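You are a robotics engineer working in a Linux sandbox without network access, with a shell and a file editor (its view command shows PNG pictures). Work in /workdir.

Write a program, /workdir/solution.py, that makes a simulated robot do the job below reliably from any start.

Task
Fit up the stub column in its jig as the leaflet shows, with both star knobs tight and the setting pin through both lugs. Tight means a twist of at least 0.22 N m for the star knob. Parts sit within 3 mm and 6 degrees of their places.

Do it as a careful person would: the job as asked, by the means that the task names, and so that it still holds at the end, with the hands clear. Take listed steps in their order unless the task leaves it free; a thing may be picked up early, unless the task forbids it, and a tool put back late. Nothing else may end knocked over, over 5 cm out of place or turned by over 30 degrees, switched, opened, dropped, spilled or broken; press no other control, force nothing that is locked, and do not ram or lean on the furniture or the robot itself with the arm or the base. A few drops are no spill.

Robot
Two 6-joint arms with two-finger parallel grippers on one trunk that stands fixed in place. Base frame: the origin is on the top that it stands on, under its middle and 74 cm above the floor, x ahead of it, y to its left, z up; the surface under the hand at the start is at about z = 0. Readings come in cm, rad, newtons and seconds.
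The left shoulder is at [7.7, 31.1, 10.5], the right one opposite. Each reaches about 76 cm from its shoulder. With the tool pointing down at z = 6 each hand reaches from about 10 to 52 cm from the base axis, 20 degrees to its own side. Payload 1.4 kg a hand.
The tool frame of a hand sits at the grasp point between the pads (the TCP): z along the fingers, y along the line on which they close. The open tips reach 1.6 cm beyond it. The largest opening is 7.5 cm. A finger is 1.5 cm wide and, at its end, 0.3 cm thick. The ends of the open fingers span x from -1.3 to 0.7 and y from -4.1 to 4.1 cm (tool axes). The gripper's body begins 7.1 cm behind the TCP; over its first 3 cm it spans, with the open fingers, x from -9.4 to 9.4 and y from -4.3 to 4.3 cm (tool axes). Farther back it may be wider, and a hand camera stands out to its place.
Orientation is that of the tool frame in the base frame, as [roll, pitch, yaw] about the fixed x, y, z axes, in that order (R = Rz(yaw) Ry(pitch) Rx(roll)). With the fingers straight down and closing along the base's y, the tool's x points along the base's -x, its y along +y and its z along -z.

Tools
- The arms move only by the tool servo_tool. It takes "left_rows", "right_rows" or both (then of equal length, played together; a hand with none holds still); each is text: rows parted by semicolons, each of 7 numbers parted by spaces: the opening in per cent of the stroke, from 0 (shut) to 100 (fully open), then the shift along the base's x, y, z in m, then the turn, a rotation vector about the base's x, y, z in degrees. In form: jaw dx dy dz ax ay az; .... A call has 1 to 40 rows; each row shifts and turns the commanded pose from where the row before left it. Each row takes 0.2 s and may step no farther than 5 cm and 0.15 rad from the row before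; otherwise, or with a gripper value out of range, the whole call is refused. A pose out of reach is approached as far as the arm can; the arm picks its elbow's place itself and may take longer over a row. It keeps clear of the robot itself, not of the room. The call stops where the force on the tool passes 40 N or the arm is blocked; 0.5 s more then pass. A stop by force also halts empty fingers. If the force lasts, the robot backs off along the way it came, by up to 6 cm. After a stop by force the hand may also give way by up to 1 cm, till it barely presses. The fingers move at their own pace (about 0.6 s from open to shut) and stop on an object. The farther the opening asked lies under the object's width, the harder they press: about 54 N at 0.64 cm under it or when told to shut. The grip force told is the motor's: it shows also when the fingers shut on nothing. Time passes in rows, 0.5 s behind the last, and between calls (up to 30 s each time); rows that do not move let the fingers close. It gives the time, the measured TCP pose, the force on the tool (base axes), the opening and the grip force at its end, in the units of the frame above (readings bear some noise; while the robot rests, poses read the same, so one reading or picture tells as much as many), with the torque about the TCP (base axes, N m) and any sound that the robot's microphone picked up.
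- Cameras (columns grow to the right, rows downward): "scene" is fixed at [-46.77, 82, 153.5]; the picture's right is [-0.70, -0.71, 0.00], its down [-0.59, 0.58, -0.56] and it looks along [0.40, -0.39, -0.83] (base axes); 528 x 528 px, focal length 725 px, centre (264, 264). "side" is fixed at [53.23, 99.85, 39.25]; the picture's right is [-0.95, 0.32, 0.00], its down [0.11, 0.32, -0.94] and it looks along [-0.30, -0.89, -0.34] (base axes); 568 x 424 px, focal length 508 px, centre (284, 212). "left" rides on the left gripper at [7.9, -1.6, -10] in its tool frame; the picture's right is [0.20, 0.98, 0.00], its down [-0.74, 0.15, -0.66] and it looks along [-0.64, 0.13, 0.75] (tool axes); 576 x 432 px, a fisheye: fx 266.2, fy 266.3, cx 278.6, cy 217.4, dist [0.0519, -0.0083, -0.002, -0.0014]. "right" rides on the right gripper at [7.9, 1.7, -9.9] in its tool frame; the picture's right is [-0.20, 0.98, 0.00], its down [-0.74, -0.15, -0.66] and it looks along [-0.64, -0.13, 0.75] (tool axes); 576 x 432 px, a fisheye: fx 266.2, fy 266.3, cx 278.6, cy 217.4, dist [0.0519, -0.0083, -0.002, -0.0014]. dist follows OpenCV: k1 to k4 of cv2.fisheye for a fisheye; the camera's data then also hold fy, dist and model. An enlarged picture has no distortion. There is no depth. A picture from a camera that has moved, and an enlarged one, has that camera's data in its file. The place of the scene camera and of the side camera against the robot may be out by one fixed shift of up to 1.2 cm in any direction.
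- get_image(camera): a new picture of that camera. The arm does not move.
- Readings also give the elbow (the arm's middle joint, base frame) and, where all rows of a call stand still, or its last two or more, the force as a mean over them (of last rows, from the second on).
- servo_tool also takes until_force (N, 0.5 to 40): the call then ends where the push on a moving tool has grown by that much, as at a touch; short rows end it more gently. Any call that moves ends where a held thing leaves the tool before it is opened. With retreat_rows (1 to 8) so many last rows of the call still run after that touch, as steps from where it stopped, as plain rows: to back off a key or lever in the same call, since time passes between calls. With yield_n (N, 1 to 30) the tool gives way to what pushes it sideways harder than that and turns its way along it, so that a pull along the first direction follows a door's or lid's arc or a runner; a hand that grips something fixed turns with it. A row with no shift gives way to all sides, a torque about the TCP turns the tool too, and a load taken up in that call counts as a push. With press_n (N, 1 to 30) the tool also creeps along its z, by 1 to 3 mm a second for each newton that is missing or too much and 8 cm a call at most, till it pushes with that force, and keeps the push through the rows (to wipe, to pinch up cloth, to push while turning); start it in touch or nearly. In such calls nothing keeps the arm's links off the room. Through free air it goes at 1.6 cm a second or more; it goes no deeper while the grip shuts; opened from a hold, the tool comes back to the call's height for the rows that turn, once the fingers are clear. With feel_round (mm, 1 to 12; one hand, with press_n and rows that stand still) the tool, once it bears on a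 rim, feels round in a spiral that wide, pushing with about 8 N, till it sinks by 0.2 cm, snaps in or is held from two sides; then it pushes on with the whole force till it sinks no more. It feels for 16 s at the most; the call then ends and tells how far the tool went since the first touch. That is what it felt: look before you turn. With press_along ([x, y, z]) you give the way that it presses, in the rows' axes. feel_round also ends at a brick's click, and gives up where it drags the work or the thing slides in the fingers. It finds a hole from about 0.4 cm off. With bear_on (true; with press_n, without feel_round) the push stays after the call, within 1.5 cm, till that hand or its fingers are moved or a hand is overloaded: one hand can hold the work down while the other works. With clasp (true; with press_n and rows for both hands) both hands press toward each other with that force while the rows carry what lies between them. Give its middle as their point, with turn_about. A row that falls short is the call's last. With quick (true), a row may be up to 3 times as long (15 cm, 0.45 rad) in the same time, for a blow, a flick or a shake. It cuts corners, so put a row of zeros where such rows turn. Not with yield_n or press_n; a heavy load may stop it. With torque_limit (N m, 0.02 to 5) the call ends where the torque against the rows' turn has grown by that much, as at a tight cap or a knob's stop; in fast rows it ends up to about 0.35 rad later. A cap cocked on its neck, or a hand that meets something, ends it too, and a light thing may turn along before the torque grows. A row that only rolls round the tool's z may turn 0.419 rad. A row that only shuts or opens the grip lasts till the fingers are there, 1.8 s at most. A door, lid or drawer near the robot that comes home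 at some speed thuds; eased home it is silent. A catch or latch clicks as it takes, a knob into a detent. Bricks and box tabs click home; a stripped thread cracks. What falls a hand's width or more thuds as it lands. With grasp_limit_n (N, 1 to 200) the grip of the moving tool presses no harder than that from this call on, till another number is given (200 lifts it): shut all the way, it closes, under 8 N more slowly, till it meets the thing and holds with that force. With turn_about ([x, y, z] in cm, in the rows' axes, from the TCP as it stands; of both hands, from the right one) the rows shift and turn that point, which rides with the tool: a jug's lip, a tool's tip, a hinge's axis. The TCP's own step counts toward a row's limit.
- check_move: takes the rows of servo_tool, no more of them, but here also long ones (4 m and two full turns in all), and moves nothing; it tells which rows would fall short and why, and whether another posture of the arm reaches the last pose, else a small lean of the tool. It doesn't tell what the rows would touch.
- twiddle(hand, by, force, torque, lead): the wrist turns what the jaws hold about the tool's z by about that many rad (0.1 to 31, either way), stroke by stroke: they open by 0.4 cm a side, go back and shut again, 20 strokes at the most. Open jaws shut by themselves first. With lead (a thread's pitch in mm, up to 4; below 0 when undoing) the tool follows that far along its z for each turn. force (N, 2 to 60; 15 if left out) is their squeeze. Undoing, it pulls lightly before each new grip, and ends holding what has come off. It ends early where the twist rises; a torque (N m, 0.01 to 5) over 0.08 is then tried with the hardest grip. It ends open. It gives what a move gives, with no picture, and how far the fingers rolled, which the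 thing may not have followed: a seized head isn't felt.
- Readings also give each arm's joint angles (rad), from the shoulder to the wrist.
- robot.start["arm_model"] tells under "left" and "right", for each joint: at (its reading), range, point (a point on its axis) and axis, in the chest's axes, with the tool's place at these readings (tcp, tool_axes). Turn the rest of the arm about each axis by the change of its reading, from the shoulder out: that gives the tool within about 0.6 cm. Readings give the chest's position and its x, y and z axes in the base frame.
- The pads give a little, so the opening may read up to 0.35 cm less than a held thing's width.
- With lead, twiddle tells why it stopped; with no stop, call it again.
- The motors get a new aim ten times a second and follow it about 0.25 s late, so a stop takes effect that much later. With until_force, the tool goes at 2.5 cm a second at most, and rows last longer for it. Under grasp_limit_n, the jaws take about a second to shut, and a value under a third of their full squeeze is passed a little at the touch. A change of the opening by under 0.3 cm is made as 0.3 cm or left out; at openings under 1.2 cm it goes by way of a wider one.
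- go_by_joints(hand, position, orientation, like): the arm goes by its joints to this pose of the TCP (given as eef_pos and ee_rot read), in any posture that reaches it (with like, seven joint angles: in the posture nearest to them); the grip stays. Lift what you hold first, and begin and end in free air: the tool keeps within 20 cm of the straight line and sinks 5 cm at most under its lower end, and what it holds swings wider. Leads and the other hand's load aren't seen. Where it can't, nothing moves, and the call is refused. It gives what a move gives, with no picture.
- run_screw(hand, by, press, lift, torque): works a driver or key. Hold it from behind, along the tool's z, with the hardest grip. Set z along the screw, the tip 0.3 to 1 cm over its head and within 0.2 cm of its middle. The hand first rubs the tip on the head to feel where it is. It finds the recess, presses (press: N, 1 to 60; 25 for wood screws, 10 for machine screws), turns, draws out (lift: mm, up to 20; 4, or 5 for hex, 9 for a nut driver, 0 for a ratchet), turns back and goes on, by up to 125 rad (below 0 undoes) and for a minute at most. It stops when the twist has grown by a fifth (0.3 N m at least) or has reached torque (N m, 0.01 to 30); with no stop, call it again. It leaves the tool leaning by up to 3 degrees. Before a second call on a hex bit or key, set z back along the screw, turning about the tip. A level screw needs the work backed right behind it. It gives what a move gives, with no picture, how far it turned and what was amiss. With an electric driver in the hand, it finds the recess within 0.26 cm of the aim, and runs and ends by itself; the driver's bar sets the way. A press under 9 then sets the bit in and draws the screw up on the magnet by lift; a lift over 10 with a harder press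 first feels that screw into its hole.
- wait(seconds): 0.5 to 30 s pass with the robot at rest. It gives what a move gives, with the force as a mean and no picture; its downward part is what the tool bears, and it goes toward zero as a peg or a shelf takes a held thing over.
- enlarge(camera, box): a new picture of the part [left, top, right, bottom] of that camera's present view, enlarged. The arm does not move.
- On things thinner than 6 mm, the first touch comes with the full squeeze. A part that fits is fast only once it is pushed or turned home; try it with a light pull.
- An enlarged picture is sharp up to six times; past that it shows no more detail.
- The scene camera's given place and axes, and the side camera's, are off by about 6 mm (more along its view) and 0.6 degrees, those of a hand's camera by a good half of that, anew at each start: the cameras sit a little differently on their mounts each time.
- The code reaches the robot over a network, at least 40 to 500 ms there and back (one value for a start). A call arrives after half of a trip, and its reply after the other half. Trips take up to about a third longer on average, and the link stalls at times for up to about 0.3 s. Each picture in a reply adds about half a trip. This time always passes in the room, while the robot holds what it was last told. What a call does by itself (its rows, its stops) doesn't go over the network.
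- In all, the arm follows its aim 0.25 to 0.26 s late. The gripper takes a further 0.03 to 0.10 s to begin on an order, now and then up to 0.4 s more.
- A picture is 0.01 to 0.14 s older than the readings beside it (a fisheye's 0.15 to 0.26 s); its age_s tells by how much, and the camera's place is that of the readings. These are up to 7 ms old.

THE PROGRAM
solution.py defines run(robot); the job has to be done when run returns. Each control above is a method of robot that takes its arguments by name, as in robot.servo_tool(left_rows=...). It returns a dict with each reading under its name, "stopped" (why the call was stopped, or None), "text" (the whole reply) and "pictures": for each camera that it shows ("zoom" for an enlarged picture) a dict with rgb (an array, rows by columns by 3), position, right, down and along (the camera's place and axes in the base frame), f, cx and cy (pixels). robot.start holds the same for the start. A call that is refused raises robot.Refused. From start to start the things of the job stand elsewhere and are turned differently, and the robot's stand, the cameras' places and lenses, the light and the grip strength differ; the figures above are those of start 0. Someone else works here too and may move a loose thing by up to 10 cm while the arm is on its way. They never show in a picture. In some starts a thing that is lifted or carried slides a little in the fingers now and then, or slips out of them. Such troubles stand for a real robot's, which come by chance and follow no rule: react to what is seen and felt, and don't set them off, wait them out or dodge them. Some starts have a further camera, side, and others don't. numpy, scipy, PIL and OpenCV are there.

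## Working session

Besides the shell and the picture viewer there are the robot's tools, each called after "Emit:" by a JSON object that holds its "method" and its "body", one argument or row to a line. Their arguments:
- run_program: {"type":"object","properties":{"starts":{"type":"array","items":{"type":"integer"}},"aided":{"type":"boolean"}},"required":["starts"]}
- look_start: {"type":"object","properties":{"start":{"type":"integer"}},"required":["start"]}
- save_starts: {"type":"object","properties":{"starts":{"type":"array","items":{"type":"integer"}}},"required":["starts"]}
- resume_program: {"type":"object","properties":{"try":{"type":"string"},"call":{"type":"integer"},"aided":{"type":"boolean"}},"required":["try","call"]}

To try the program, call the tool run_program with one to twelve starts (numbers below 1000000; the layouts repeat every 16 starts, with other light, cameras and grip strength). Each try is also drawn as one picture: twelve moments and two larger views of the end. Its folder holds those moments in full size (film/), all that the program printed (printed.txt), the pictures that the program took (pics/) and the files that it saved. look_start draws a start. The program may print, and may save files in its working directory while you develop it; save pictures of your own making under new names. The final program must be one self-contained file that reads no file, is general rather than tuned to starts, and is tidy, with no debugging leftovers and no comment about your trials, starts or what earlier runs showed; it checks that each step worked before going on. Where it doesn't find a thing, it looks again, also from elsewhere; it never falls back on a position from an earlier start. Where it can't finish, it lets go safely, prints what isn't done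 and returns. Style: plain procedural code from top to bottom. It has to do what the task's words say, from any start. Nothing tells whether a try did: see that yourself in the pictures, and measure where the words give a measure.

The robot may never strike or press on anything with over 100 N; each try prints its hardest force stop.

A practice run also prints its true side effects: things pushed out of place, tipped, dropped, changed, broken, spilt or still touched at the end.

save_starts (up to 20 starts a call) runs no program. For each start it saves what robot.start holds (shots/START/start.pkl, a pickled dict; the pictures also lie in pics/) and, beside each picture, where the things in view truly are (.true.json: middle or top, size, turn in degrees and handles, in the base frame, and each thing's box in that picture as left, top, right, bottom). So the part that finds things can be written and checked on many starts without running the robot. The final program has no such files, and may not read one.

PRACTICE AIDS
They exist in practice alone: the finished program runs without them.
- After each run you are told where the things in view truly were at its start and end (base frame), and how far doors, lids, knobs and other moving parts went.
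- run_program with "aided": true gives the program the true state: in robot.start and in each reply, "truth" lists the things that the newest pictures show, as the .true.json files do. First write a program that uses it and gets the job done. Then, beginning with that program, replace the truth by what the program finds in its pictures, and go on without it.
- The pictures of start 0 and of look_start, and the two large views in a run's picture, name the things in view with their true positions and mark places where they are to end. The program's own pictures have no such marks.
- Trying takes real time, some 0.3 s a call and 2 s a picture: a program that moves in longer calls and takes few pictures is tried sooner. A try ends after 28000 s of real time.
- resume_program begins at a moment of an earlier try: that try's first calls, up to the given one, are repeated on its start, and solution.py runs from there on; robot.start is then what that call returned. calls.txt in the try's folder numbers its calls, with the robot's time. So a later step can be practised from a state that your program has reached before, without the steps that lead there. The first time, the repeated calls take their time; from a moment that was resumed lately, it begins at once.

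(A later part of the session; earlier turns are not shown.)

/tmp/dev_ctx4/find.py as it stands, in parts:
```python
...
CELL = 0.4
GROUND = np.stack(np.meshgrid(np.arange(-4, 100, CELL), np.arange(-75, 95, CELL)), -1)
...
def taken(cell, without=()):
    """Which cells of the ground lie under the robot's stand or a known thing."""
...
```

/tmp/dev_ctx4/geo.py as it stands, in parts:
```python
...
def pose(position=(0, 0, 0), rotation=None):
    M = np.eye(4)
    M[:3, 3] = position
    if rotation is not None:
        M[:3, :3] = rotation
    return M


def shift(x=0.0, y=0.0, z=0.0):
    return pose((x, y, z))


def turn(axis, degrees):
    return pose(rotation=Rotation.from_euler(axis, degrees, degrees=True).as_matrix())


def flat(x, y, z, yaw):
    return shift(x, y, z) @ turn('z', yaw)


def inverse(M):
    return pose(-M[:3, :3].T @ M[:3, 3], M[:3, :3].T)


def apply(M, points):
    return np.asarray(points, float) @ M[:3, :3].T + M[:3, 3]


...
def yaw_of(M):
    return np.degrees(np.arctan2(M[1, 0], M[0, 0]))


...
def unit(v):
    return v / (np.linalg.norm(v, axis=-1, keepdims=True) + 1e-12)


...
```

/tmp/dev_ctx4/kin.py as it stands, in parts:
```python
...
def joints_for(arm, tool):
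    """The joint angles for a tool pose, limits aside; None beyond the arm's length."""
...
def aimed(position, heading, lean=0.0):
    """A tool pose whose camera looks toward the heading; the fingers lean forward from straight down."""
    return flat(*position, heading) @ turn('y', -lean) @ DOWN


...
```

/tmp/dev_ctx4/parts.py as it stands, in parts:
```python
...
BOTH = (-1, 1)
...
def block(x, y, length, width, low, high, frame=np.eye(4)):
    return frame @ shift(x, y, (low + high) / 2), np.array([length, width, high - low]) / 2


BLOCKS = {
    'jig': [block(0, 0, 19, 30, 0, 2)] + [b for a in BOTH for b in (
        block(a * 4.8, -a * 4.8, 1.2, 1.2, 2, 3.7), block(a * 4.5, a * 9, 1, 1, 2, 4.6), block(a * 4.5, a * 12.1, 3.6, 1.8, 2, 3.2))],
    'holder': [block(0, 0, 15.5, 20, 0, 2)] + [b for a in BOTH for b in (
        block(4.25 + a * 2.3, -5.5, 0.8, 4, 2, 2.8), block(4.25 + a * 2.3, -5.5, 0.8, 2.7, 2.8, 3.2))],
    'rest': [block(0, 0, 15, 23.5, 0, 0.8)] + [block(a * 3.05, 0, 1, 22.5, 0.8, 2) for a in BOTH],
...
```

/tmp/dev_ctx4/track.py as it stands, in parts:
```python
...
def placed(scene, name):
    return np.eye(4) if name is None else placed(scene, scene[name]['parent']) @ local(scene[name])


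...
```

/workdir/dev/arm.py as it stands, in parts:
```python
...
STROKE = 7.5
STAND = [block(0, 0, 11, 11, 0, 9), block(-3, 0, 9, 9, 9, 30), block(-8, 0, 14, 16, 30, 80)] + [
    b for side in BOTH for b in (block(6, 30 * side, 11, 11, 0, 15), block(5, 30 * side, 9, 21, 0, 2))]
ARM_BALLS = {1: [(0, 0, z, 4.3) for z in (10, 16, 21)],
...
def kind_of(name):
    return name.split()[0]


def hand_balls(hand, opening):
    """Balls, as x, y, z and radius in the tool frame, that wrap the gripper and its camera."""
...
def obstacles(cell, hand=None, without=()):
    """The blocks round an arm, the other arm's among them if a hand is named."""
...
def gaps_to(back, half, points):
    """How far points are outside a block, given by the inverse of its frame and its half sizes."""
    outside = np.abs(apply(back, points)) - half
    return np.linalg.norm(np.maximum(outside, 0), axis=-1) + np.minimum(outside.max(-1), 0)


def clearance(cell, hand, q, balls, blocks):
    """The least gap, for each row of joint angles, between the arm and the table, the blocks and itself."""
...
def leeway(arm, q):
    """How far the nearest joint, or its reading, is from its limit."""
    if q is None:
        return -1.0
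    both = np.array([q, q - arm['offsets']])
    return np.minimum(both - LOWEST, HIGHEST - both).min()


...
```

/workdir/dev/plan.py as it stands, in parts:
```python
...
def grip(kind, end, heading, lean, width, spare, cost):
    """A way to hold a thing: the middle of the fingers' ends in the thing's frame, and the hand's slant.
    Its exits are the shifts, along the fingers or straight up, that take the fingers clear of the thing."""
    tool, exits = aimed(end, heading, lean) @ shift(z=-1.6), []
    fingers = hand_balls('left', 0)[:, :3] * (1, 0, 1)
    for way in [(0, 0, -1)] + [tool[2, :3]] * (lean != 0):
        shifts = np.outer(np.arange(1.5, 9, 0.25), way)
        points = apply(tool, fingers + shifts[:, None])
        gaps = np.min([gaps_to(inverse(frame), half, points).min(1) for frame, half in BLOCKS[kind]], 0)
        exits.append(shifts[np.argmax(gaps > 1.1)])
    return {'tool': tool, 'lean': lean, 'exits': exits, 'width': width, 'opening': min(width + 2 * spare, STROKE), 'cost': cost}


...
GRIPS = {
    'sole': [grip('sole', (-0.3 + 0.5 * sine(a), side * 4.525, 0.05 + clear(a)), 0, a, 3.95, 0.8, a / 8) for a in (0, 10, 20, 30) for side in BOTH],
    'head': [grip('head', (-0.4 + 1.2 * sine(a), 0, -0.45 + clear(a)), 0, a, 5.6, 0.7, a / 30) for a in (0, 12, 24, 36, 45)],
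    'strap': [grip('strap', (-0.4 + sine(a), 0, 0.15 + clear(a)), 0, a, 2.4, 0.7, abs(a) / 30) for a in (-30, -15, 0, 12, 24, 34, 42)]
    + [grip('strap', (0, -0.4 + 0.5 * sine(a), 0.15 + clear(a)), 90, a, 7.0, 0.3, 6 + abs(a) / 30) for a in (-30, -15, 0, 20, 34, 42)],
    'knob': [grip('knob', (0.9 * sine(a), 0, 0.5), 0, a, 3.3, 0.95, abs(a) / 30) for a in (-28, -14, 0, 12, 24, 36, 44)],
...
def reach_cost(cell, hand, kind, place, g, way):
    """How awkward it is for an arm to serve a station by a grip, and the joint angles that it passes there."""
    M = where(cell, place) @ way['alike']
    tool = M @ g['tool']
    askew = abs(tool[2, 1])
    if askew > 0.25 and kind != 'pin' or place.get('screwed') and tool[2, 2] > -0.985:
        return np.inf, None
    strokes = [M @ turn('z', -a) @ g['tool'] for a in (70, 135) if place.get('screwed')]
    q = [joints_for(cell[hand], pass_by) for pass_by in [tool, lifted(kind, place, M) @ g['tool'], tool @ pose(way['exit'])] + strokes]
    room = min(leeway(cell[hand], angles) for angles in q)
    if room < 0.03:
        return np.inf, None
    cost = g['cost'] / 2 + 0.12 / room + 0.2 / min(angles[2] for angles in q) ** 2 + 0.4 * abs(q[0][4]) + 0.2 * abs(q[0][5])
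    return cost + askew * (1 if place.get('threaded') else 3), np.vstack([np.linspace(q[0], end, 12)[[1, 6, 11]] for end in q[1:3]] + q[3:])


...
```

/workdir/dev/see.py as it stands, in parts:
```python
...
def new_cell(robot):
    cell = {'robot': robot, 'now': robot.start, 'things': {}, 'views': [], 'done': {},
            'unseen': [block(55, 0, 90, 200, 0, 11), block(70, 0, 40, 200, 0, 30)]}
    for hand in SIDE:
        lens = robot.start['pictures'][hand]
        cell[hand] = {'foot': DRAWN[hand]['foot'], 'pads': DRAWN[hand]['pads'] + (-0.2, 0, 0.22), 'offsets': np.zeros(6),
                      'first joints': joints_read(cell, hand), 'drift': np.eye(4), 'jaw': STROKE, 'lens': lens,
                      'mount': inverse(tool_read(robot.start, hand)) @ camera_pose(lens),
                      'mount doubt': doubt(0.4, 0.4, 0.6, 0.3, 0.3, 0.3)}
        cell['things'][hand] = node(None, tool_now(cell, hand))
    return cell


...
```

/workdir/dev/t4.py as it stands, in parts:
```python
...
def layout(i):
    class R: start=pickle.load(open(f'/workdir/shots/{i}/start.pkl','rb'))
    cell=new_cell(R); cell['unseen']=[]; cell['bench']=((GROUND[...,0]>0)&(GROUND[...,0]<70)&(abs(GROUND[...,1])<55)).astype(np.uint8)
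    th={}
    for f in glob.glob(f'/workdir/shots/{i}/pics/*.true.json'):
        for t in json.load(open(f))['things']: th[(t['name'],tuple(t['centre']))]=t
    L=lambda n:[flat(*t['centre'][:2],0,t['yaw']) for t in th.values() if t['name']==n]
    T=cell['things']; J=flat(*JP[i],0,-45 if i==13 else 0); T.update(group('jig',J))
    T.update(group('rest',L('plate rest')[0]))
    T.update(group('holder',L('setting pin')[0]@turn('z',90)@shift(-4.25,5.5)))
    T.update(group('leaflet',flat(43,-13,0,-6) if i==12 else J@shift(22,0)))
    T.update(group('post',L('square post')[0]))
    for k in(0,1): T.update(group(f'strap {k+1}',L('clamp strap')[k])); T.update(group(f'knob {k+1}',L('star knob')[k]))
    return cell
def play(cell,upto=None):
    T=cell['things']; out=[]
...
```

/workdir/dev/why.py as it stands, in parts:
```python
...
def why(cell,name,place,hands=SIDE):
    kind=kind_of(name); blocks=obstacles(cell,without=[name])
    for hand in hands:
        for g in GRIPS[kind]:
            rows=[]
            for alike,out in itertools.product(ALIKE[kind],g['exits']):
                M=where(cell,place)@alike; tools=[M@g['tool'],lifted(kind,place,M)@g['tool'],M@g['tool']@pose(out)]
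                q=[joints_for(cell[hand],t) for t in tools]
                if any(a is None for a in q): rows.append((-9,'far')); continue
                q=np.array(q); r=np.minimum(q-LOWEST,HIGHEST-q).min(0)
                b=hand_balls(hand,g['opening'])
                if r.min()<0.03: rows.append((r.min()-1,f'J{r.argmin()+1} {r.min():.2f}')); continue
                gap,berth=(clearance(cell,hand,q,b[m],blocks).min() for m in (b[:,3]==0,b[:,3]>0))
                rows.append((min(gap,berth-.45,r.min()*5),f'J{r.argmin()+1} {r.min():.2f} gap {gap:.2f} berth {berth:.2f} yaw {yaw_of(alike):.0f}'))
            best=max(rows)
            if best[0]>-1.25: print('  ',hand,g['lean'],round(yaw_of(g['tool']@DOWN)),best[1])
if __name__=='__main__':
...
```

```bash
cd /workdir/dev; python - <<'E'
s=open('plan.py').read()
s=s.replace("""    Its exits are the shifts, along the fingers or straight up, that take the fingers clear of the thing.\"\"\"""","""    Its exits are the moves, along the fingers or straight up, that take the fingers clear of the thing.\"\"\"""")
s=s.replace("""        exits.append(shifts[np.argmax(gaps > 1.1)])
""","""        exits.append(pose(shifts[np.argmax(gaps > 1.1)]))
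    if abs(lean) < 15:
        exits.append(exits[-1] @ shift(z=1.6) @ turn('y', -9) @ shift(z=-1.6))
""")
s=s.replace("tool @ pose(way['exit'])","tool @ way['exit']")
s=s.replace("    cost = g['cost'] / 2 + 0.12 / room","    cost = g['cost'] / 2 + 30 * (1 - way['exit'][2, 2]) + 0.12 / room")
open('plan.py','w').write(s)
s=open('why.py').read()
s=s.replace("@pose(out)","@out").replace("r=np.minimum(q-LOWEST,HIGHEST-q).min(0)","qq=np.vstack([q,q-cell[hand]['offsets']]); r=np.minimum(qq-LOWEST,HIGHEST-qq).min(0)")
open('why.py','w').write(s)
s=open('t4.py').read()
s=s.replace("    return cell\n","    for h in SIDE: cell[h]['offsets']=np.array([0,0,0,float(os.environ.get('J4',0)),0,float(os.environ.get('J6',0))])\n    return cell\n")
open('t4.py','w').write(s)
E
export OPENBLAS_NUM_THREADS=1; python -c "
from plan import *
g=GRIPS['gusset'][10]; print(g['tool']@g['exits'][-1], aimed((0,0,0),0,9))"
export J4=-0.09; (timeout 560 python t4.py 0 1 2 3 4 5 6 7 > /tmp/o1 2>&1 & timeout 560 python t4.py 8 9 10 11 12 13 14 15 > /tmp/o2 2>&1; wait); cat /tmp/o1 /tmp/o2; J4=0 python why.py 7:strap 13:strap 13:knob 13:post
```

```text
[[-0.99  0.    0.16 -0.85]
 [ 0.    1.    0.    0.  ]
 [-0.16  0.   -0.99  8.78]
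 [ 0.    0.    0.    1.  ]] [[-0.99  0.    0.16  0.  ]
 [ 0.    1.    0.    0.  ]
 [-0.16  0.   -0.99  0.  ]
 [ 0.    0.    0.    1.  ]]
0 so:l0(3) st:l24(4) st:l34(6) kn:r36(8)_l0(3) kn:r0(4) po:l15(2) gu:l0(5) gu:r38(4) gu:l45(3) gu:r45(4) he:l12(3) lu:r45(3) lu:r45(3) pi:r45(3) 13s
1 so:l0(3) st:l0(3) st:l12(5) kn:r24(8)_l0(4) kn:r0(3) po:l45(3) gu:r0(14)_r7(8) gu:r45(7)>l45(3) gu:r0(7)_r45(3) gu:r0(8)_r38(4) he:l24(3) lu:r30(3) lu:r30(3) pi:r45(3) 19s
2 so:l0(3) st:l0(2) st:l42(14)_l0(2) kn:l0(3) kn:r36(9)_l0(3) po:l15(3) gu:l45(9)_l0(5) gu:l38(5) gu:r38(5) gu:l45(6) he:l12(5) lu:r52(5) lu:r52(5) pi:l32(3) 15s
3 so:l0(3) st:l0(3) st:l12(3) kn:l0(3) kn:l24(6)_l0(2) po:l45(2) gu:l0(13)_l38(8) gu:l0(5) gu:r45(7)>l0(5) gu:r45(3) he:l12(6) lu:r58(5) lu:r52(5) pi:r32(4) 20s
4 so:l0(3) st:l0(3) st:l0(5) kn:r0(3) kn:l0(3) po:l15(2) gu:r45(9)>l0(7) gu:r45(7)>l45(4) gu:r45(3) gu:r45(2) he:l12(3) lu:r30(2) lu:r30(2) pi:r0(5) 16s
5 so:l0(3) st:l0(4) st:l24(4) kn:l0(8) kn:r0(6) po:l15(2) gu:r45(8)>l0(6) gu:l45(3) gu:l45(3) gu:r45(2) he:l12(3) lu:r45(3) lu:r45(3) pi:r45(3) 13s
6 so:l0(3) st:l0(3) st:r12(4) kn:r12(5)_l0(2) kn:r24(5)_r0(2) po:l30(2) gu:r0(11)_l0(6) gu:r0(9)_l45(3) gu:r-12(10)_r45(3) gu:r-12(10)_r45(3) he:l24(3) lu:r30(3) lu:r0(7)_l30(3) pi:r0(5) 20s
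7 so:l0(3) st:l12(3) st:FAIL kn:l0(3) kn:l0(5) po:l30(2) gu:r0(12)_l0(7) gu:r38(7)>l45(3) gu:r0(8)_r45(3) gu:r-12(10)_r38(3) he:l24(3) lu:r30(3) lu:r30(3) pi:r0(5) 18s
8 so:l0(3) st:l0(3) st:l12(3) kn:l0(4) kn:r36(8)_l0(3) po:l15(4) gu:l45(8)>l0(6) gu:l45(3) gu:r45(3) gu:l45(3) he:l24(4) lu:r45(3) lu:r45(3) pi:l45(3) 13s
9 so:l0(3) st:l0(2) st:l0(4) kn:l0(3) kn:r36(8)_l0(3) po:l30(2) gu:l45(8)>l0(6) gu:l45(3) gu:r45(3) gu:l45(3) he:l12(4) lu:r45(3) lu:r45(3) pi:l45(3) 15s
10 so:l0(3) st:l12(3) st:l0(4) kn:r-14(7)_l0(3) kn:r24(7)_r0(2) po:l30(2) gu:r45(12)>l7(9) gu:r45(5)>l45(3) gu:r45(3) gu:r45(3) he:l24(3) lu:r30(3) lu:r30(3) pi:r45(3) 19s
11 so:l0(2) st:l0(2) st:l0(2) kn:l0(3) kn:r12(5)_l0(2) po:l45(5)_l45(3) gu:l0(9)_l45(4) gu:l0(5) gu:l0(8) gu:r45(3) he:l12(5) lu:r58(5) lu:l0(9)_r52(6) pi:r32(4) 16s
12 so:l0(3) st:l24(3) st:r24(4) kn:l0(3) kn:r0(3) po:l30(2) gu:r0(10)_r0(6) gu:r0(10)_r0(6) gu:r0(9)_l45(5) gu:r0(9)_r38(4) he:l24(3) lu:r30(3) lu:r30(3) pi:r45(4) 19s
13 so:l10(4) st:l12(4) st:FAIL kn:r12(5)_l0(3) kn:FAIL po:FAIL gu:r0(12)_l7(7) gu:l45(9)>l0(7) gu:l45(3) gu:l12(9)_l45(4) he:l36(4) lu:r45(4) lu:r45(4) pi:l45(2) 18s
14 so:l0(3) st:l0(2) st:l0(3) kn:l0(4) kn:r24(6)_l0(3) po:l30(2) gu:r45(8)>l0(6) gu:l45(4) gu:r45(3) gu:r45(2) he:l12(3) lu:r45(3) lu:r45(3) pi:r45(3) 12s
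15 so:l0(3) st:l12(3) st:l0(3) kn:l0(3) kn:l0(4) po:l45(3) gu:l45(8)>l0(6) gu:l45(2) gu:r45(2) gu:l45(2) he:l12(3) lu:r45(3) lu:r45(3) pi:l45(3) 14s
7:strap start strap 2
   left -30 0 J4 0.29 gap -0.45 berth 0.81 yaw 180
   left 12 0 J6 -0.06
   left 24 0 J6 -0.13
   left 34 0 J6 -0.04
   left 42 0 J6 -0.17
   left -30 90 J4 0.24 gap 0.15 berth -0.56 yaw 0
   left 42 90 J4 -0.09
13:strap start strap 1
13:knob  goal 0
   left -28 0 J4 0.50 gap 0.66 berth 3.66 yaw 120
   left -14 0 J4 0.27 gap 0.85 berth 1.68 yaw -60
   left 0 0 J4 0.38 gap 0.84 berth 4.17 yaw -60
   left 12 0 J4 0.45 gap 0.88 berth 6.26 yaw -60
   left 24 0 J4 0.61 gap 0.96 berth 4.80 yaw 60
   left 36 0 J4 0.50 gap 1.01 berth 5.56 yaw -60
   left 44 0 J4 0.74 gap 0.93 berth 2.97 yaw 60
   right -28 0 J4 0.18 gap 0.15 berth 3.08 yaw 0
   right -14 0 J4 0.08 gap 0.32 berth 4.84 yaw 0
   right 0 0 J4 -0.08
   right 12 0 J4 0.09 gap 0.88 berth 4.11 yaw 120
   right 24 0 J4 0.60 gap 0.96 berth 2.07 yaw 120
   right 36 0 J4 0.69 gap 1.01 berth 3.64 yaw 60
   right 44 0 J4 0.87 gap 0.93 berth 2.97 yaw 60
13:knob  goal 1
   left -28 0 J4 0.03 gap 0.66 berth 3.66 yaw -60
   left -14 0 J4 0.09 gap 0.85 berth 6.40 yaw -60
   left 0 0 J4 0.09 gap 0.84 berth 7.40 yaw -60
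   left 12 0 J4 0.31 gap 0.88 berth 7.29 yaw 60
   left 24 0 J4 0.63 gap 0.96 berth 7.07 yaw 60
   left 36 0 J4 0.93 gap 1.01 berth 4.27 yaw 60
   left 44 0 J5 1.12 gap 0.93 berth 2.34 yaw 60
13:post start post
13:post  goal 0
   left 0 0 J4 0.08 gap 5.98 berth 9.58 yaw 0
   left 15 0 J4 0.12 gap 6.07 berth 10.16 yaw 0
   left 30 0 J4 0.22 gap 5.95 berth 6.67 yaw 0
   left 45 0 J4 0.30 gap 5.85 berth 3.53 yaw 0
   left 60 0 J4 0.35 gap 5.81 berth 2.31 yaw 0
   left 76 0 J4 0.12 gap 4.76 berth 0.37 yaw 0
   left 80 0 J4 -0.14
   left 0 90 J4 0.07 gap 4.59 berth 9.58 yaw 180
   left 15 90 J4 0.31 gap 4.75 berth 9.66 yaw 180
   left 30 90 J4 0.62 gap 4.77 berth 9.15 yaw 180
   left 45 90 J3 0.90 gap 4.52 berth 7.84 yaw 180
   left 60 90 J3 0.63 gap 4.47 berth 4.90 yaw 180
   left 76 90 J3 0.34 gap 4.70 berth 2.37 yaw 180
   left 80 90 J3 0.26 gap 4.60 berth 1.63 yaw 180
   right 45 0 J4 0.94 gap 5.85 berth 3.87 yaw 0
   right 60 0 J5 1.37 gap 5.81 berth 1.10 yaw 0
   right 76 0 J4 0.94 gap 2.99 berth -0.37 yaw 0
   right 80 0 J4 0.79 gap 1.92 berth -0.46 yaw 0
```

```bash
cd /workdir/runs; for s in 99 110; do grep -v "^  File\|^    \|^$" 027_start$s/log.txt | tail -11 | cut -c1-170; echo; done; ../dev/S 99:w-1 99:-1 110:w-2 110:-2 110:w-1 110:-1
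```

```text
DONE sole t 200.5
== checkpoint sole call 81 time 200.5
PICK strap 1 left lean 0 cost 2.16 t 200.5
look 10 strap 1 str1=0.83/425 hand [ 0.09 -0.07 -0.58 -0.54  0.12 -0.04]
   moved strap 1 [0.24 0.01 0.   0.   0.   0.6 ]
  miss 1.86 0.89
look 11 strap 1 str1=0.30/440 hand [-0.02 -0.    0.22 -0.11  0.27 -0.  ]
  miss 3.62 0.4
Traceback (most recent call last):
arm.Trouble: the strap 1 is not where it was
== checkpoint fail call 87 time 210.1

look 29 strap 1 jigg=0.61/495 str1=0.68/408 hand [ 0.04 -0.13 -0.07 -0.08 -0.21  0.04]
   moved strap 1 [-0.03 -0.09  0.04 -0.41  0.9   0.29]
IN PLACE strap 1 0.68 [-0.03 -0.09  0.04 -0.41  0.9   0.29]
DONE strap 1 t 274.4
== checkpoint strap 1 call 166 time 274.4
PICK knob 1 left lean 12 cost 4.63 t 274.4
look 30 knob 1 kno1=0.18/368 hand [-0.19 -0.1   1.56  0.47 -0.44  0.02]
  miss 2.61 0.37
Traceback (most recent call last):
arm.Trouble: the knob 1 is not where it was
== checkpoint fail call 169 time 280.2
```

View /tmp/a.png

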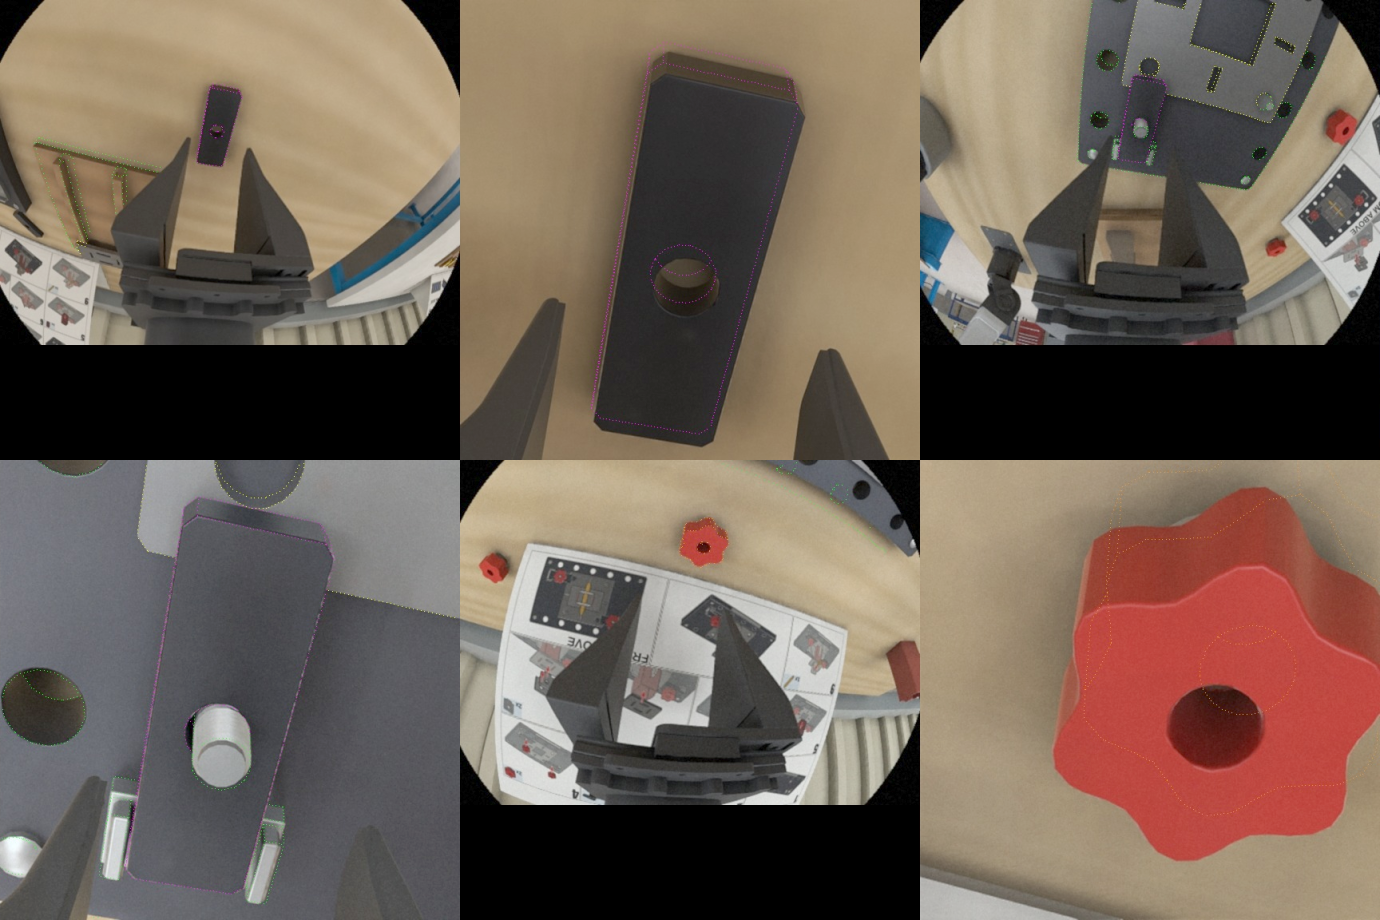

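```bash
cd /workdir/runs; grep -h "thread" 027_*/log.txt | cut -c1-90; grep -h "^look" 027_*/log.txt | python -c "
import sys,re,collections,numpy as np
D=collections.defaultdict(list)
for l in sys.stdin:
    for n,s,e in re.findall(r'(\w{3})\w=([\d.]+)/(\d+)',l):
        if int(e)>25: D[n].append(float(s))
for n,v in D.items(): print(n,len(v),np.round(np.percentile(v,[0,3,10,50,90]),2))
"; grep -h "  pin\|IN PLACE pin\|IN PLACE lug" 027_start105/log.txt; grep -c SLIP 027_*/log.txt; tail -5 027_start105/calls.txt | cut -c1-200
```

```text
  thread [-0.14  0.03  1.74 -0.    0.   -2.09] 0.71
  thread [-0.51 -0.01  0.83 -0.04  0.01 -2.08] 0.09
  thread [-0.36 -0.09  0.86 -0.04 -0.01 -2.08] 0.08
  thread [-0.4  -0.11  0.84  0.    0.01 -2.09] 0.07
  thread [-0.4   0.    0.89 -0.01  0.02 -2.08] 0.07
res 32 [0.37 0.4  0.42 0.5  0.55]
sol 105 [0.64 0.68 0.73 0.79 0.85]
jig 261 [0.59 0.64 0.66 0.75 0.83]
str 79 [0.01 0.55 0.64 0.75 0.83]
kno 113 [0.05 0.64 0.7  0.76 0.82]
pos 27 [0.41 0.42 0.51 0.6  0.67]
hol 52 [0.46 0.52 0.58 0.7  0.79]
gus 90 [0.57 0.62 0.66 0.78 0.89]
hea 43 [0.45 0.47 0.52 0.72 0.78]
lug 37 [0.65 0.68 0.72 0.78 0.84]
pin 17 [0.48 0.59 0.72 0.79 0.81]
IN PLACE lug 2 0.68 [ 0.05  0.04  0.01  0.38 -0.18 -0.26]
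IN PLACE lug 1 0.65 [-0.1   0.04  0.1  -0.28  0.53 -0.19]
  pin -5.6 [-5.61 -0.13  0.29 -0.86 -0.23  0.04]
  pin -4.4 [-4.51 -0.07  0.14 -0.42 -0.88  0.32]
  pin -3.3 [-3.21 -0.1   0.09 -0.37  0.39 -0.19]
  pin -2.0 [-1.74 -0.12  0.13 -0.03 -0.74  0.01]
  pin -0.8 [-0.83 -0.11  0.14 -0.12 -0.78  0.06]
  pin 0.0 [ 0.26 -0.06  0.14 -0.33 -0.37  0.18]
  pin 0.0 [ 0.27 -0.05  0.14 -0.19 -0.52  0.03]
IN PLACE pin 0.48 [ 0.22 -0.    0.17  1.92 -1.44 -0.38]
027_start100/log.txt:1
027_start101/log.txt:1
027_start105/log.txt:1
027_start110/log.txt:0
027_start111/log.txt:0
027_start99/log.txt:0
975 1803.1 s enlarge
976 1804.8 s servo_tool
977 1807.3 s servo_tool
978 1807.5 s get_image
979 1807.9 s enlarge
```

```bash
cd /workdir/dev; grep -h -A3 "SLIP" ../runs/027_*/log.txt | cut -c1-150; cat > plan.py <<'E'
from find import *

# ---------------------------------------------------------------- choosing hands and grips

def sine(degrees):
    return np.sin(np.radians(degrees))


def toe(lean):
    """How far the lowest corner of a leaning finger lies under the middle of its end."""
    return max(0.5 * sine(lean), -0.76 * sine(lean))


def grip(kind, end, heading, lean, width, spare, cost, skews=()):
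    """A way to hold a thing: the middle of the fingers' ends in the thing's frame, and the hand's slant.
    Its exits are the moves, along the fingers or straight up, that take the fingers clear of the thing.
    Its skews are turns that a thing on the bare bench may be left to make as the fingers shut."""
    tool, exits = aimed(end, heading, lean) @ shift(z=-1.6), []
    fingers = hand_balls('left', 0)[:, :3] * (1, 0, 1)
    for way in [(0, 0, -1)] + [tool[2, :3]] * (lean != 0):
        shifts = np.outer(np.arange(1.5, 9, 0.25), way)
        points = apply(tool, fingers + shifts[:, None])
        gaps = np.min([gaps_to(inverse(frame), half, points).min(1) for frame, half in BLOCKS[kind]], 0)
        exits.append(pose(shifts[np.argmax(gaps > 1.1)]))
    if abs(lean) < 15:
        exits.append(exits[-1] @ shift(z=1.6) @ turn('y', -9) @ shift(z=-1.6))
    return {'tool': tool, 'lean': lean, 'exits': exits, 'width': width, 'opening': min(width + 2 * spare, STROKE), 'cost': cost,
            'skews': [pose(end) @ turn('z', a) @ inverse(pose(end)) for a in skews], 'slack': 0.0}


GRIPS = {
    'sole': [grip('sole', (-0.3 + 0.5 * sine(a), side * 4.525, 0.05 + toe(a)), 0, a, 3.95, 0.8, a / 8) for a in (0, 10, 20, 30) for side in BOTH],
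    'head': [grip('head', (-0.4 + 1.2 * sine(a), 0, -0.45 + toe(a)), 0, a, 5.6, 0.7, a / 30) for a in (0, 12, 24, 36, 45)],
    'strap': [grip('strap', (-0.4 + sine(a), 0, 0.15 + toe(a)), 0, a, 2.4, 0.7, abs(a) / 30) for a in (-30, -15, 0, 12, 24, 34, 42)]
    + [grip('strap', (x, 0, 0.1 + toe(a)), 0, a, 2.4, 1.2, 4, (-24, -12, 12, 24)) for x, a in ((-1.8, 45), (0, 40), (1, -36))]
    + [grip('strap', (0, -0.4 + 0.5 * sine(a), 0.15 + toe(a)), 90, a, 7.0, 0.3, 6 + abs(a) / 30) for a in (-36, -18, 0, 20, 40)],
    'knob': [grip('knob', (0.9 * sine(a), 0, 0.5), 0, a, 3.3, 0.95, abs(a) / 30) for a in (-28, -14, 0, 12, 24, 36, 44)],
    'post': [grip('post', (x, 0, z), 0, a, 5.0, 1.0, abs(a - 15) / 30) for x, z, a in
             ((-0.6, 6.8, 0), (0, 6.8, 15), (0.6, 6.8, 30), (1.1, 6.8, 45), (1.3, 7.0, 60))]
    + [grip('post', (x, 0, z), 0, a, 5.0, 1.25, 3, (-24, -12, 12, 24)) for x, z, a in ((0.2, 7.6, 70), (-0.5, 8.4, 78))],
    'gusset': [grip('gusset', (-0.85, 0, 2.7), 180, a, 0.6, 0.6, abs(a - 45) / 15) for a in (38, 45, 54)]
    + [grip('gusset', (-0.9, 0, 2.7), 180, a, 0.6, 0.6, 0.5 + abs(a) / 30) for a in (-24, -12, 0, 12, 24)]
    + [grip('gusset', (-0.6, 0, 3.2), 0, a, 0.6, 0.6, 1 + abs(a) / 15) for a in (-20, -10, 0)]
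    + [grip('gusset', (x, 0, z), 0, a, 0.6, 0.6, 2 + a / 10) for x, z, a in ((0.1, 2.6, 7), (0.6, 1.8, 11))],
    'lug': [grip('lug', (-0.5 + 1.8 * sine(a), 0, 1.6 + 0.6 * sine(a)), 0, a, 0.6, 0.5, abs(a) / 45) for a in (-15, 0, 15, 30, 45)]
    + [grip('lug', (0, 0, 3.0), 0, a, 0.6, 0.5, a / 30) for a in (52, 58)],
    'pin': [grip('pin', (x, 0, -0.55), 0, a, 1.2, 0.5, abs(a - 45) / 20) for x, a in ((-3.6, 32), (-3.4, 45), (-3.3, 56))]
    + [grip('pin', (-3.4, 0, -0.55), 180, a, 1.2, 0.5, 1.5) for a in (0, -15, -30)]}
GRIPS['post'] += [grip('post', apply(turn('z', 90) @ g['tool'], (0, 0, 1.6)), 90, g['lean'], 5.0, g['opening'] / 2 - 2.5, g['cost'],
                       (-24, -12, 12, 24) if g['skews'] else ()) for g in GRIPS['post']]

# The turns that leave a thing looking the same.
ALIKE = {kind: [turn('z', a) for a in range(0, 360, step)] for kind, step in
         {'sole': 90, 'head': 180, 'strap': 180, 'knob': 60, 'post': 180, 'gusset': 360, 'lug': 180}.items()}
ALIKE['pin'] = [turn('xz', (roll, a)) for a in (0, 180) for roll in (0, -15, 15, -30, 30, -45, 45, -60, 60)]

# How high a thing's frame is when it stands on the bench, and how far it is lifted to be clear of its place.
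FOOT = {'sole': 0, 'head': 0, 'strap': 0, 'knob': 0, 'post': 0, 'gusset': 0.56, 'lug': 0.56}
LIFT = {'sole': 3.2, 'head': 2.2, 'strap': 3.3, 'knob': 2.6, 'post': 2.4, 'gusset': 2.4, 'lug': 2.0, 'pin': 2.0}


def station(parent, at, **marks):
    return {'parent': parent, 'at': at, **marks}


GOALS = {'sole': [station('jig', shift(z=2))],
         'strap': [station('jig', flat(a * 4.5, a * 9, 2.6, 90)) for a in BOTH],
         'knob': [station('jig', shift(a * 4.5, a * 9, 3.6), screwed=True) for a in BOTH],
         'post': [station('sole', turn('z', 90))],
         'gusset': [station('sole', turn('z', a) @ shift(4.5, 0, 0.6)) for a in range(0, 360, 90)],
         'head': [station('post', shift(z=10))],
         'lug': [station('head', shift(0, a * 1.6, 0.6)) for a in BOTH],
         'pin': [station('head', flat(0, 0, 3.2, 90))]}


def where(cell, place):
    return placed(cell['things'], place['parent']) @ place['at']


def lifted(kind, place, M, more=0.0):
    """The pose from which a held thing goes to M at a station: a gusset keeps off the post, the pin comes endwise."""
    if kind == 'pin' and place['parent'] == 'head':
        return shift(z=0.4 * more) @ M @ shift(-7.5 - 0.5 * more)
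    height = LIFT[kind] + more
    return shift(z=height) @ M @ shift(0.2 * height * (kind == 'gusset' and place['parent'] == 'sole'))


def reach_cost(cell, hand, kind, place, g, way):
    """How awkward it is for an arm to serve a station by a grip, and the joint angles that it passes there."""
    M = where(cell, place) @ way['alike']
    tool = M @ g['tool']
    askew = abs(tool[2, 1])
    if askew > 0.3 and kind != 'pin' or way['stroke'] and abs(g['lean']) > 25:
        return np.inf, None
    strokes = [M @ turn('z', -a) @ g['tool'] for a in np.arange(way['stroke'] + 15, 20, -45)]
    q = [joints_for(cell[hand], passed) for passed in [tool, lifted(kind, place, M) @ g['tool'], tool @ way['exit']] + strokes]
    room = min(leeway(cell[hand], angles) for angles in q) + g['slack'] / 8
    if room < 0.03:
        return np.inf, None
    cost = g['cost'] / 2 + way['cost'] + 30 * (1 - way['exit'][2, 2]) + askew * (3 if place['parent'] == 'holder' else 1)
    cost += 0.12 / room + 0.2 / min(angles[2] for angles in q) ** 2 + 0.4 * abs(q[0][4]) + 0.2 * abs(q[0][5])
    if way['stroke']:
        cost += abs(g['lean']) / 6 + 3e4 / way['stroke'] ** 2 - 1.5
    return cost, np.vstack([np.linspace(q[0], end, 12)[[1, 6, 11]] for end in q[1:3]] + q[3:])


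def crowding_cost(cell, hand, q, g, blocks):
    """Grows as the fingers, or with a wider berth the rest of the arm, come near to other things."""
    balls = hand_balls(hand, g['opening'])
    gap, berth = (clearance(cell, hand, q, balls[rows], blocks).min() + g['slack'] for rows in (balls[:, 3] == 0, balls[:, 3] > 0))
    return 0.2 / gap + 1.2 / (berth - 0.3) if gap > 0.05 and berth > 0.5 else np.inf


def ways_at(cell, name, place, holds, alikes=None):
    """The best way in which each hold, a hand and a grip, can serve a station:
    its cost, the thing's like pose, the fingers' exit and, for a knob, the stroke."""
    kind, ways, blocks = kind_of(name), {}, obstacles(cell, without=[name])
    for k, (hand, g) in holds.items():
        skews = [(np.eye(4), 0)] + [(skew, 2 + abs(yaw_of(skew)) / 12) for skew in g['skews'] if place is cell['things'][name] and not alikes]
        tries = [{'alike': alike @ skew, 'cost': cost, 'exit': out, 'stroke': stroke} for alike in alikes or ALIKE[kind]
                 for skew, cost in skews for out in g['exits'] for stroke in ((180, 120, 60) if place.get('screwed') else (0,))]
        least = np.inf
        for cost, q, way in sorted(((*reach_cost(cell, hand, kind, place, g, way), way) for way in tries), key=lambda entry: entry[0])[:16]:
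            if cost + 0.6 < least:
                cost += crowding_cost(cell, hand, q, g, blocks)
                if cost < least:
                    least, ways[k] = cost, dict(way, cost=cost)
    return ways


def cheapest(here, there):
    """The cost of the best single carry between two stations, and its hold."""
    return min(((here[k]['cost'] + there[k]['cost'], k) for k in here if k in there), default=(np.inf, None))


def free_spots(cell, name, goal):
    """Stations on the bare bench, the handiest first."""
    kind = kind_of(name)
    if kind not in FOOT:
        return []
    room = cv2.distanceTransform((cell['bench'] * ~taken(cell, [name])).astype(np.uint8), cv2.DIST_L2, 5) * CELL
    spots = GROUND[::8, ::8][room[::8, ::8] > {'sole': 10.5, 'head': 6.5}.get(kind, 4.8)]
    reach = np.linalg.norm(spots[:, None] - [(6, 30), (6, -30)], axis=2).min(1)
    start, end = (np.linalg.norm(spots - where(cell, place)[:2, 3], axis=1) for place in (cell['things'][name], goal))
    chosen = []
    for spot in spots[np.argsort(end + 0.3 * start + 2 * np.maximum(22 - reach, 0))]:
        if len(chosen) < 30 and all(np.linalg.norm(spot - before) > 5 for before in chosen):
            chosen.append(spot)
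    return [station(None, flat(*spot, FOOT[kind], yaw)) for spot in chosen for yaw in range(0, 360 // len(ALIKE[kind]), 30)]


def present_hold(cell, name):
    """The hand that holds a thing, and the grip as it truly is."""
    thing = cell['things'][name]
    return thing['parent'], dict(thing['grip'], tool=inverse(thing['at']), cost=0, slack=0.2)


def choose(cell, name, goal, stops=None):
    """The first carry of the best way to the goal, straight or, if stops are given, by one of them or by the bare bench
    for a new grip: its cost, hand and grip, the way at the start, the station and the way there."""
    thing, kind = cell['things'][name], kind_of(name)
    holds = dict(enumerate(itertools.product(SIDE, GRIPS[kind])))
    there = ways_at(cell, name, goal, holds)
    if thing['parent'] in SIDE:
        holds[-1], here = present_hold(cell, name), {-1: {'cost': 1}}
        there |= ways_at(cell, name, goal, {-1: holds[-1]})
    else:
        here = ways_at(cell, name, thing, holds)
    for k, way in (*here.items(), *there.items()):
        way['cost'] += 1.5 * cell['failures'].count((name, holds[k][0], holds[k][1]['lean']))
    direct, key = cheapest(here, there)
    best, place, ways = direct, goal, there
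    if best > 9 and here and there and stops is not None:
        for count, stop in enumerate(stops + free_spots(cell, name, goal)):
            via = ways_at(cell, name, stop, {k: holds[k] for k in here})
            first, first_key = cheapest(here, via)
            if first < best:
                second, _ = cheapest(ways_at(cell, name, stop, {k: holds[k] for k in there if k >= 0}), there)
                cost = first + second + (stop['parent'] is None) * FOOT[kind] * 3
                if cost < best and second < direct - 1:
                    best, key, place, ways = cost, first_key, stop, via
            if best < 9 + count / 8:
                break
    if key is None:
        return {'cost': np.inf}
    return {'cost': best, 'hand': holds[key][0], 'grip': holds[key][1], 'from': here[key], 'place': place, 'to': ways[key]}
E
python - <<'E'
s=open('arm.py').read()
s=s.replace("block(5, 30 * side, 9, 21, 0, 2)","block(5.5, 30 * side, 8.5, 21, 0, 1)")
open('arm.py','w').write(s)
s=open('see.py').read()
s=s.replace("'done': {},","'done': {}, 'failures': [],")
open('see.py','w').write(s)
s=open('t4.py').read()
s=s.replace("""s+=f"{p['hand'][0]}{p['grip']['lean']}({p['cost']:.0f})\"""","""s+=f"{p['hand'][0]}{p['grip']['lean']}{'/%d'%p['to']['stroke'] if p['to']['stroke'] else ''}({p['cost']:.0f})\"""")
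open('t4.py','w').write(s)
E
export OPENBLAS_NUM_THREADS=1; (timeout 560 python t4.py 0 1 2 3 4 5 6 7 > /tmp/o1 2>&1 & timeout 560 python t4.py 8 9 10 11 12 13 14 15 > /tmp/o2 2>&1; wait); cat /tmp/o1 /tmp/o2 | sed 's/ he:.*pi:[^ ]*//'
```

```text
SLIP? 0.4 0.74
look 158 head head=0.74/717 hand [-0.06  0.03  0.61  0.08 -0.16 -0.03]
   moved head [ 0.28  0.   -0.04  0.52  1.48  0.35]
look 159 post jigg=0.82/158 head=0.68/209 post=0.42/102 hand [-0.01  0.23 -0.22  0.75 -0.62  0.04]
--
SLIP? 0.05 0.07
look 32 knob 1 kno1=0.05/492 hand [-0.    0.05  0.01 -0.23  0.4   0.16]
Traceback (most recent call last):
  File "solution.py", line 11, in run
--
SLIP? 0.48 0.48
look 89 sole jigg=0.77/127 sole=0.74/127 post=0.48/303 hand [-0.38 -0.07 -0.19  0.25  0.09 -0.  ]
   moved sole [ 0.02  0.01  0.   -0.04 -0.1  -0.04]
   moved post [-0.02 -0.03 -0.03 -0.44  0.14  0.41]
0 so:l0(2) st:l24(4) st:l34(6) kn:r36(8)_l0/120(3) kn:r0/120(3) po:l15(2) gu:l0(4) gu:r38(4) gu:l45(3) gu:r45(4) 17s
1 so:l0(3) st:l0(3) st:l12(5) kn:r24(7)_l0/180(4) kn:r0/180(3) po:l45(3) gu:r0(13)_r7(8) gu:r45(7)>l45(3) gu:r0(7)_r45(3) gu:r0(8)_r38(4) 22s
2 so:l0(2) st:l0(2) st:l40(13)_l0(2) kn:l0/180(3) kn:r36(8)_l0/180(3) po:l15(2) gu:l45(8)>l0(5) gu:l45(4) gu:l45(4) gu:r45(4) 19s
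3 so:l0(2) st:l0(2) st:l12(3) kn:l0/180(2) kn:l12/180(8) po:l45(2) gu:l38(12) gu:l0(4) gu:l0(5) gu:r45(3) 23s
4 so:l0(3) st:l0(2) st:l0(3) kn:r0/120(3) kn:l0/180(2) po:l15(2) gu:r45(7)>l0(5) gu:r45(7)>l45(4) gu:r45(3) gu:r45(2) 19s
5 so:l0(2) st:l0(4) st:l24(4) kn:l12/120(6) kn:r0/120(4) po:l15(2) gu:l-10(9) gu:l45(3) gu:r45(3) gu:r45(2) 15s
6 so:l0(2) st:l12(3) st:r24(5) kn:l12/180(5) kn:r0/120(3) po:l15(2) gu:r0(10)_l0(5) gu:r0(8)_l45(3) gu:r-12(10)_r45(3) gu:r-12(9)_r45(3) 23s
7 so:l0(2) st:l0(2) st:FAIL kn:r0/120(3) kn:l0/180(2) po:l30(2) gu:r0(10)_l0(5) gu:r38(7)>l45(3) gu:r0(8)_r45(3) gu:r-12(9)_r45(4) 19s
8 so:l0(2) st:l0(2) st:l12(3) kn:l0/120(5) kn:r0/120(6) po:l15(2) gu:l45(8)>l0(5) gu:l45(3) gu:r45(3) gu:l45(3) 17s
9 so:l0(2) st:l0(2) st:l0(3) kn:l0/120(3) kn:r0/120(4) po:l30(2) gu:l45(8)>l0(5) gu:l45(3) gu:r45(2) gu:l45(3) 17s
10 so:l0(3) st:l12(2) st:l0(3) kn:r-14(6)_l0/180(2) kn:r-14/180(7) po:l15(2) gu:r45(9)>l0(7) gu:r45(5)>l45(3) gu:r45(3) gu:r45(3) 21s
11 so:l0(2) st:l0(2) st:l0(2) kn:l0/180(2) kn:l24/180(8) po:l45(5) gu:r0(8)_l45(4) gu:l0(4) gu:l0(4) gu:r45(2) 18s
12 so:l0(3) st:l24(3) st:r24(4) kn:l0/180(2) kn:r0/180(2) po:l30(2) gu:r0(9)_r0(5) gu:r0(9)_r0(5) gu:r0(9)_l45(4) gu:r0(8)_r38(4) 21s
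13 so:l0(4) st:l12(3) st:FAIL kn:r0(8)_l12/180(6) kn:l24/120(8) po:FAIL gu:l45(10)>l0(8) gu:l45(8)>l0(5) gu:l45(4) gu:l12(8)_l45(3) 22s
14 so:l0(2) st:l0(2) st:l0(2) kn:l0/120(4) kn:r24/120(9) po:l30(2) gu:l-10(9) gu:r45(5)>l45(3) gu:r45(2) gu:r45(2) 14s
15 so:l0(2) st:l12(3) st:l0(3) kn:l0/120(3) kn:l0/180(3) po:l45(2) gu:l45(7)>l0(5) gu:l45(2) gu:r45(2) gu:l45(2) 16s
```

```bash
cd /workdir/dev; python - <<'E'
s=open('why.py').read()
s=s.replace("for alike,out in itertools.product(ALIKE[kind],g['exits']):","for alike,out in itertools.product([a@k for a in ALIKE[kind] for k in [np.eye(4)]+g['skews']],g['exits']):").replace("if best[0]>-1.25:","if best[0]>-1.5:")
open('why.py','w').write(s)
E
export OPENBLAS_NUM_THREADS=1; cat > /tmp/w.py <<'E'
import sys; sys.path.insert(0,'/workdir/dev')
from why import *
for i,n in ((7,'strap 2'),(13,'strap 1'),(13,'post')):
    cell=layout(i); print(i,n,placed(cell['things'],n)[:2,3],yaw_of(placed(cell['things'],n))); why(cell,n,cell['things'][n])
    for g in GRIPS[kind_of(n)]:
        if g['skews'] and i==13:
            best=[]
            for a in ALIKE[kind_of(n)]:
                for k in g['skews']:
                    t=placed(cell['things'],n)@a@k@g['tool']; d=unit(np.r_[t[:2,3]-(6,30),0])
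                    best.append(next((s for s in np.arange(-6,12,.25) if all(joints_for(cell['left'],pose(-s*d+(0,0,z))@t) is not None for z in (0,LIFT[kind_of(n)]))),99))
            print(g['lean'],'short by',min(best))
E
python /tmp/w.py
```

```text
7 strap 2 [14.4 35. ] -77.0
   left -30 0 J4 0.29 gap -0.45 berth 0.81 yaw 180
   left -15 0 J4 0.32 gap -0.98 berth -0.93 yaw 180
   left 12 0 J6 -0.06
   left 24 0 J6 -0.13
   left 34 0 J6 -0.04
   left 42 0 J6 -0.17
   left 45 0 J6 -0.19
   left 40 0 J6 -0.05
   left -36 0 J4 0.22 gap 0.10 berth 0.73 yaw 156
   left -36 90 J1 -0.26
   left -18 90 J4 0.01
   left 40 90 J4 -0.01
   right -36 0 J6 -0.47
13 strap 1 [68.8 52.5] 57.0
   left -36 0 J6 -0.37
45 short by -0.25
40 short by 3.25
-36 short by -4.25
13 post [82.3 39.7] 68.00000000000001
70 short by 7.0
78 short by 4.75
70 short by 3.0
78 short by 0.25
```

```bash
cd /workdir/dev; python - <<'E'
s=open('plan.py').read()
s=s.replace("height = LIFT[kind] + more","height = (LIFT[kind] if place['parent'] else 1.2) + more")
s=s.replace("for x, a in ((-1.8, 45), (0, 40), (1, -36))]","for x, a in ((-2.2, 46), (0, 40), (1, -36))]")
s=s.replace("5.0, 1.25, 3, (-24, -12, 12, 24)) for x, z, a in ((0.2, 7.6, 70), (-0.5, 8.4, 78))]","5.0, 1.25, 3 - 2 * x, (-24, -12, 12, 24)) for x, z, a in ((0.2, 7.6, 70), (-0.5, 8.4, 78), (-1.2, 8.4, 78))]")
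s=s.replace("if len(chosen) < 30 and","if len(chosen) < 70 and")
open('plan.py','w').write(s)
E
export OPENBLAS_NUM_THREADS=1; (timeout 560 python t4.py 7 > /tmp/o1 2>&1 & timeout 560 python t4.py 13 > /tmp/o2 2>&1; wait); cat /tmp/o1 /tmp/o2; python /tmp/w.py | tail -12
```

```text
7 so:l0(2) st:l0(3) st:l-36(12) kn:r0/120(3) kn:l0/180(3) po:l30(2) gu:r0(10)_l0(5) gu:r38(7)>l45(3) gu:r0(8)_r45(3) gu:r-12(9)_r45(4) he:l12(3) lu:r30(3) lu:r30(3) pi:r0(5) 21s
13 so:l0(4) st:l24(3) st:FAIL kn:r0(8)_l12/180(6) kn:l24/120(8) po:FAIL gu:l45(10)>l0(8) gu:l45(8)>l0(5) gu:l45(4) gu:l12(8)_l45(3) he:l36(4) lu:r45(4) lu:r45(4) pi:l45(2) 23s
   left -36 0 J6 -0.37
46 short by -1.0
40 short by 3.25
-36 short by -4.25
13 post [82.3 39.7] 68.00000000000001
   left 78 90 J3 0.40 gap 6.53 berth -0.37 yaw -156
70 short by 7.0
78 short by 4.75
78 short by 4.5
70 short by 3.0
78 short by 0.25
78 short by -0.5
```

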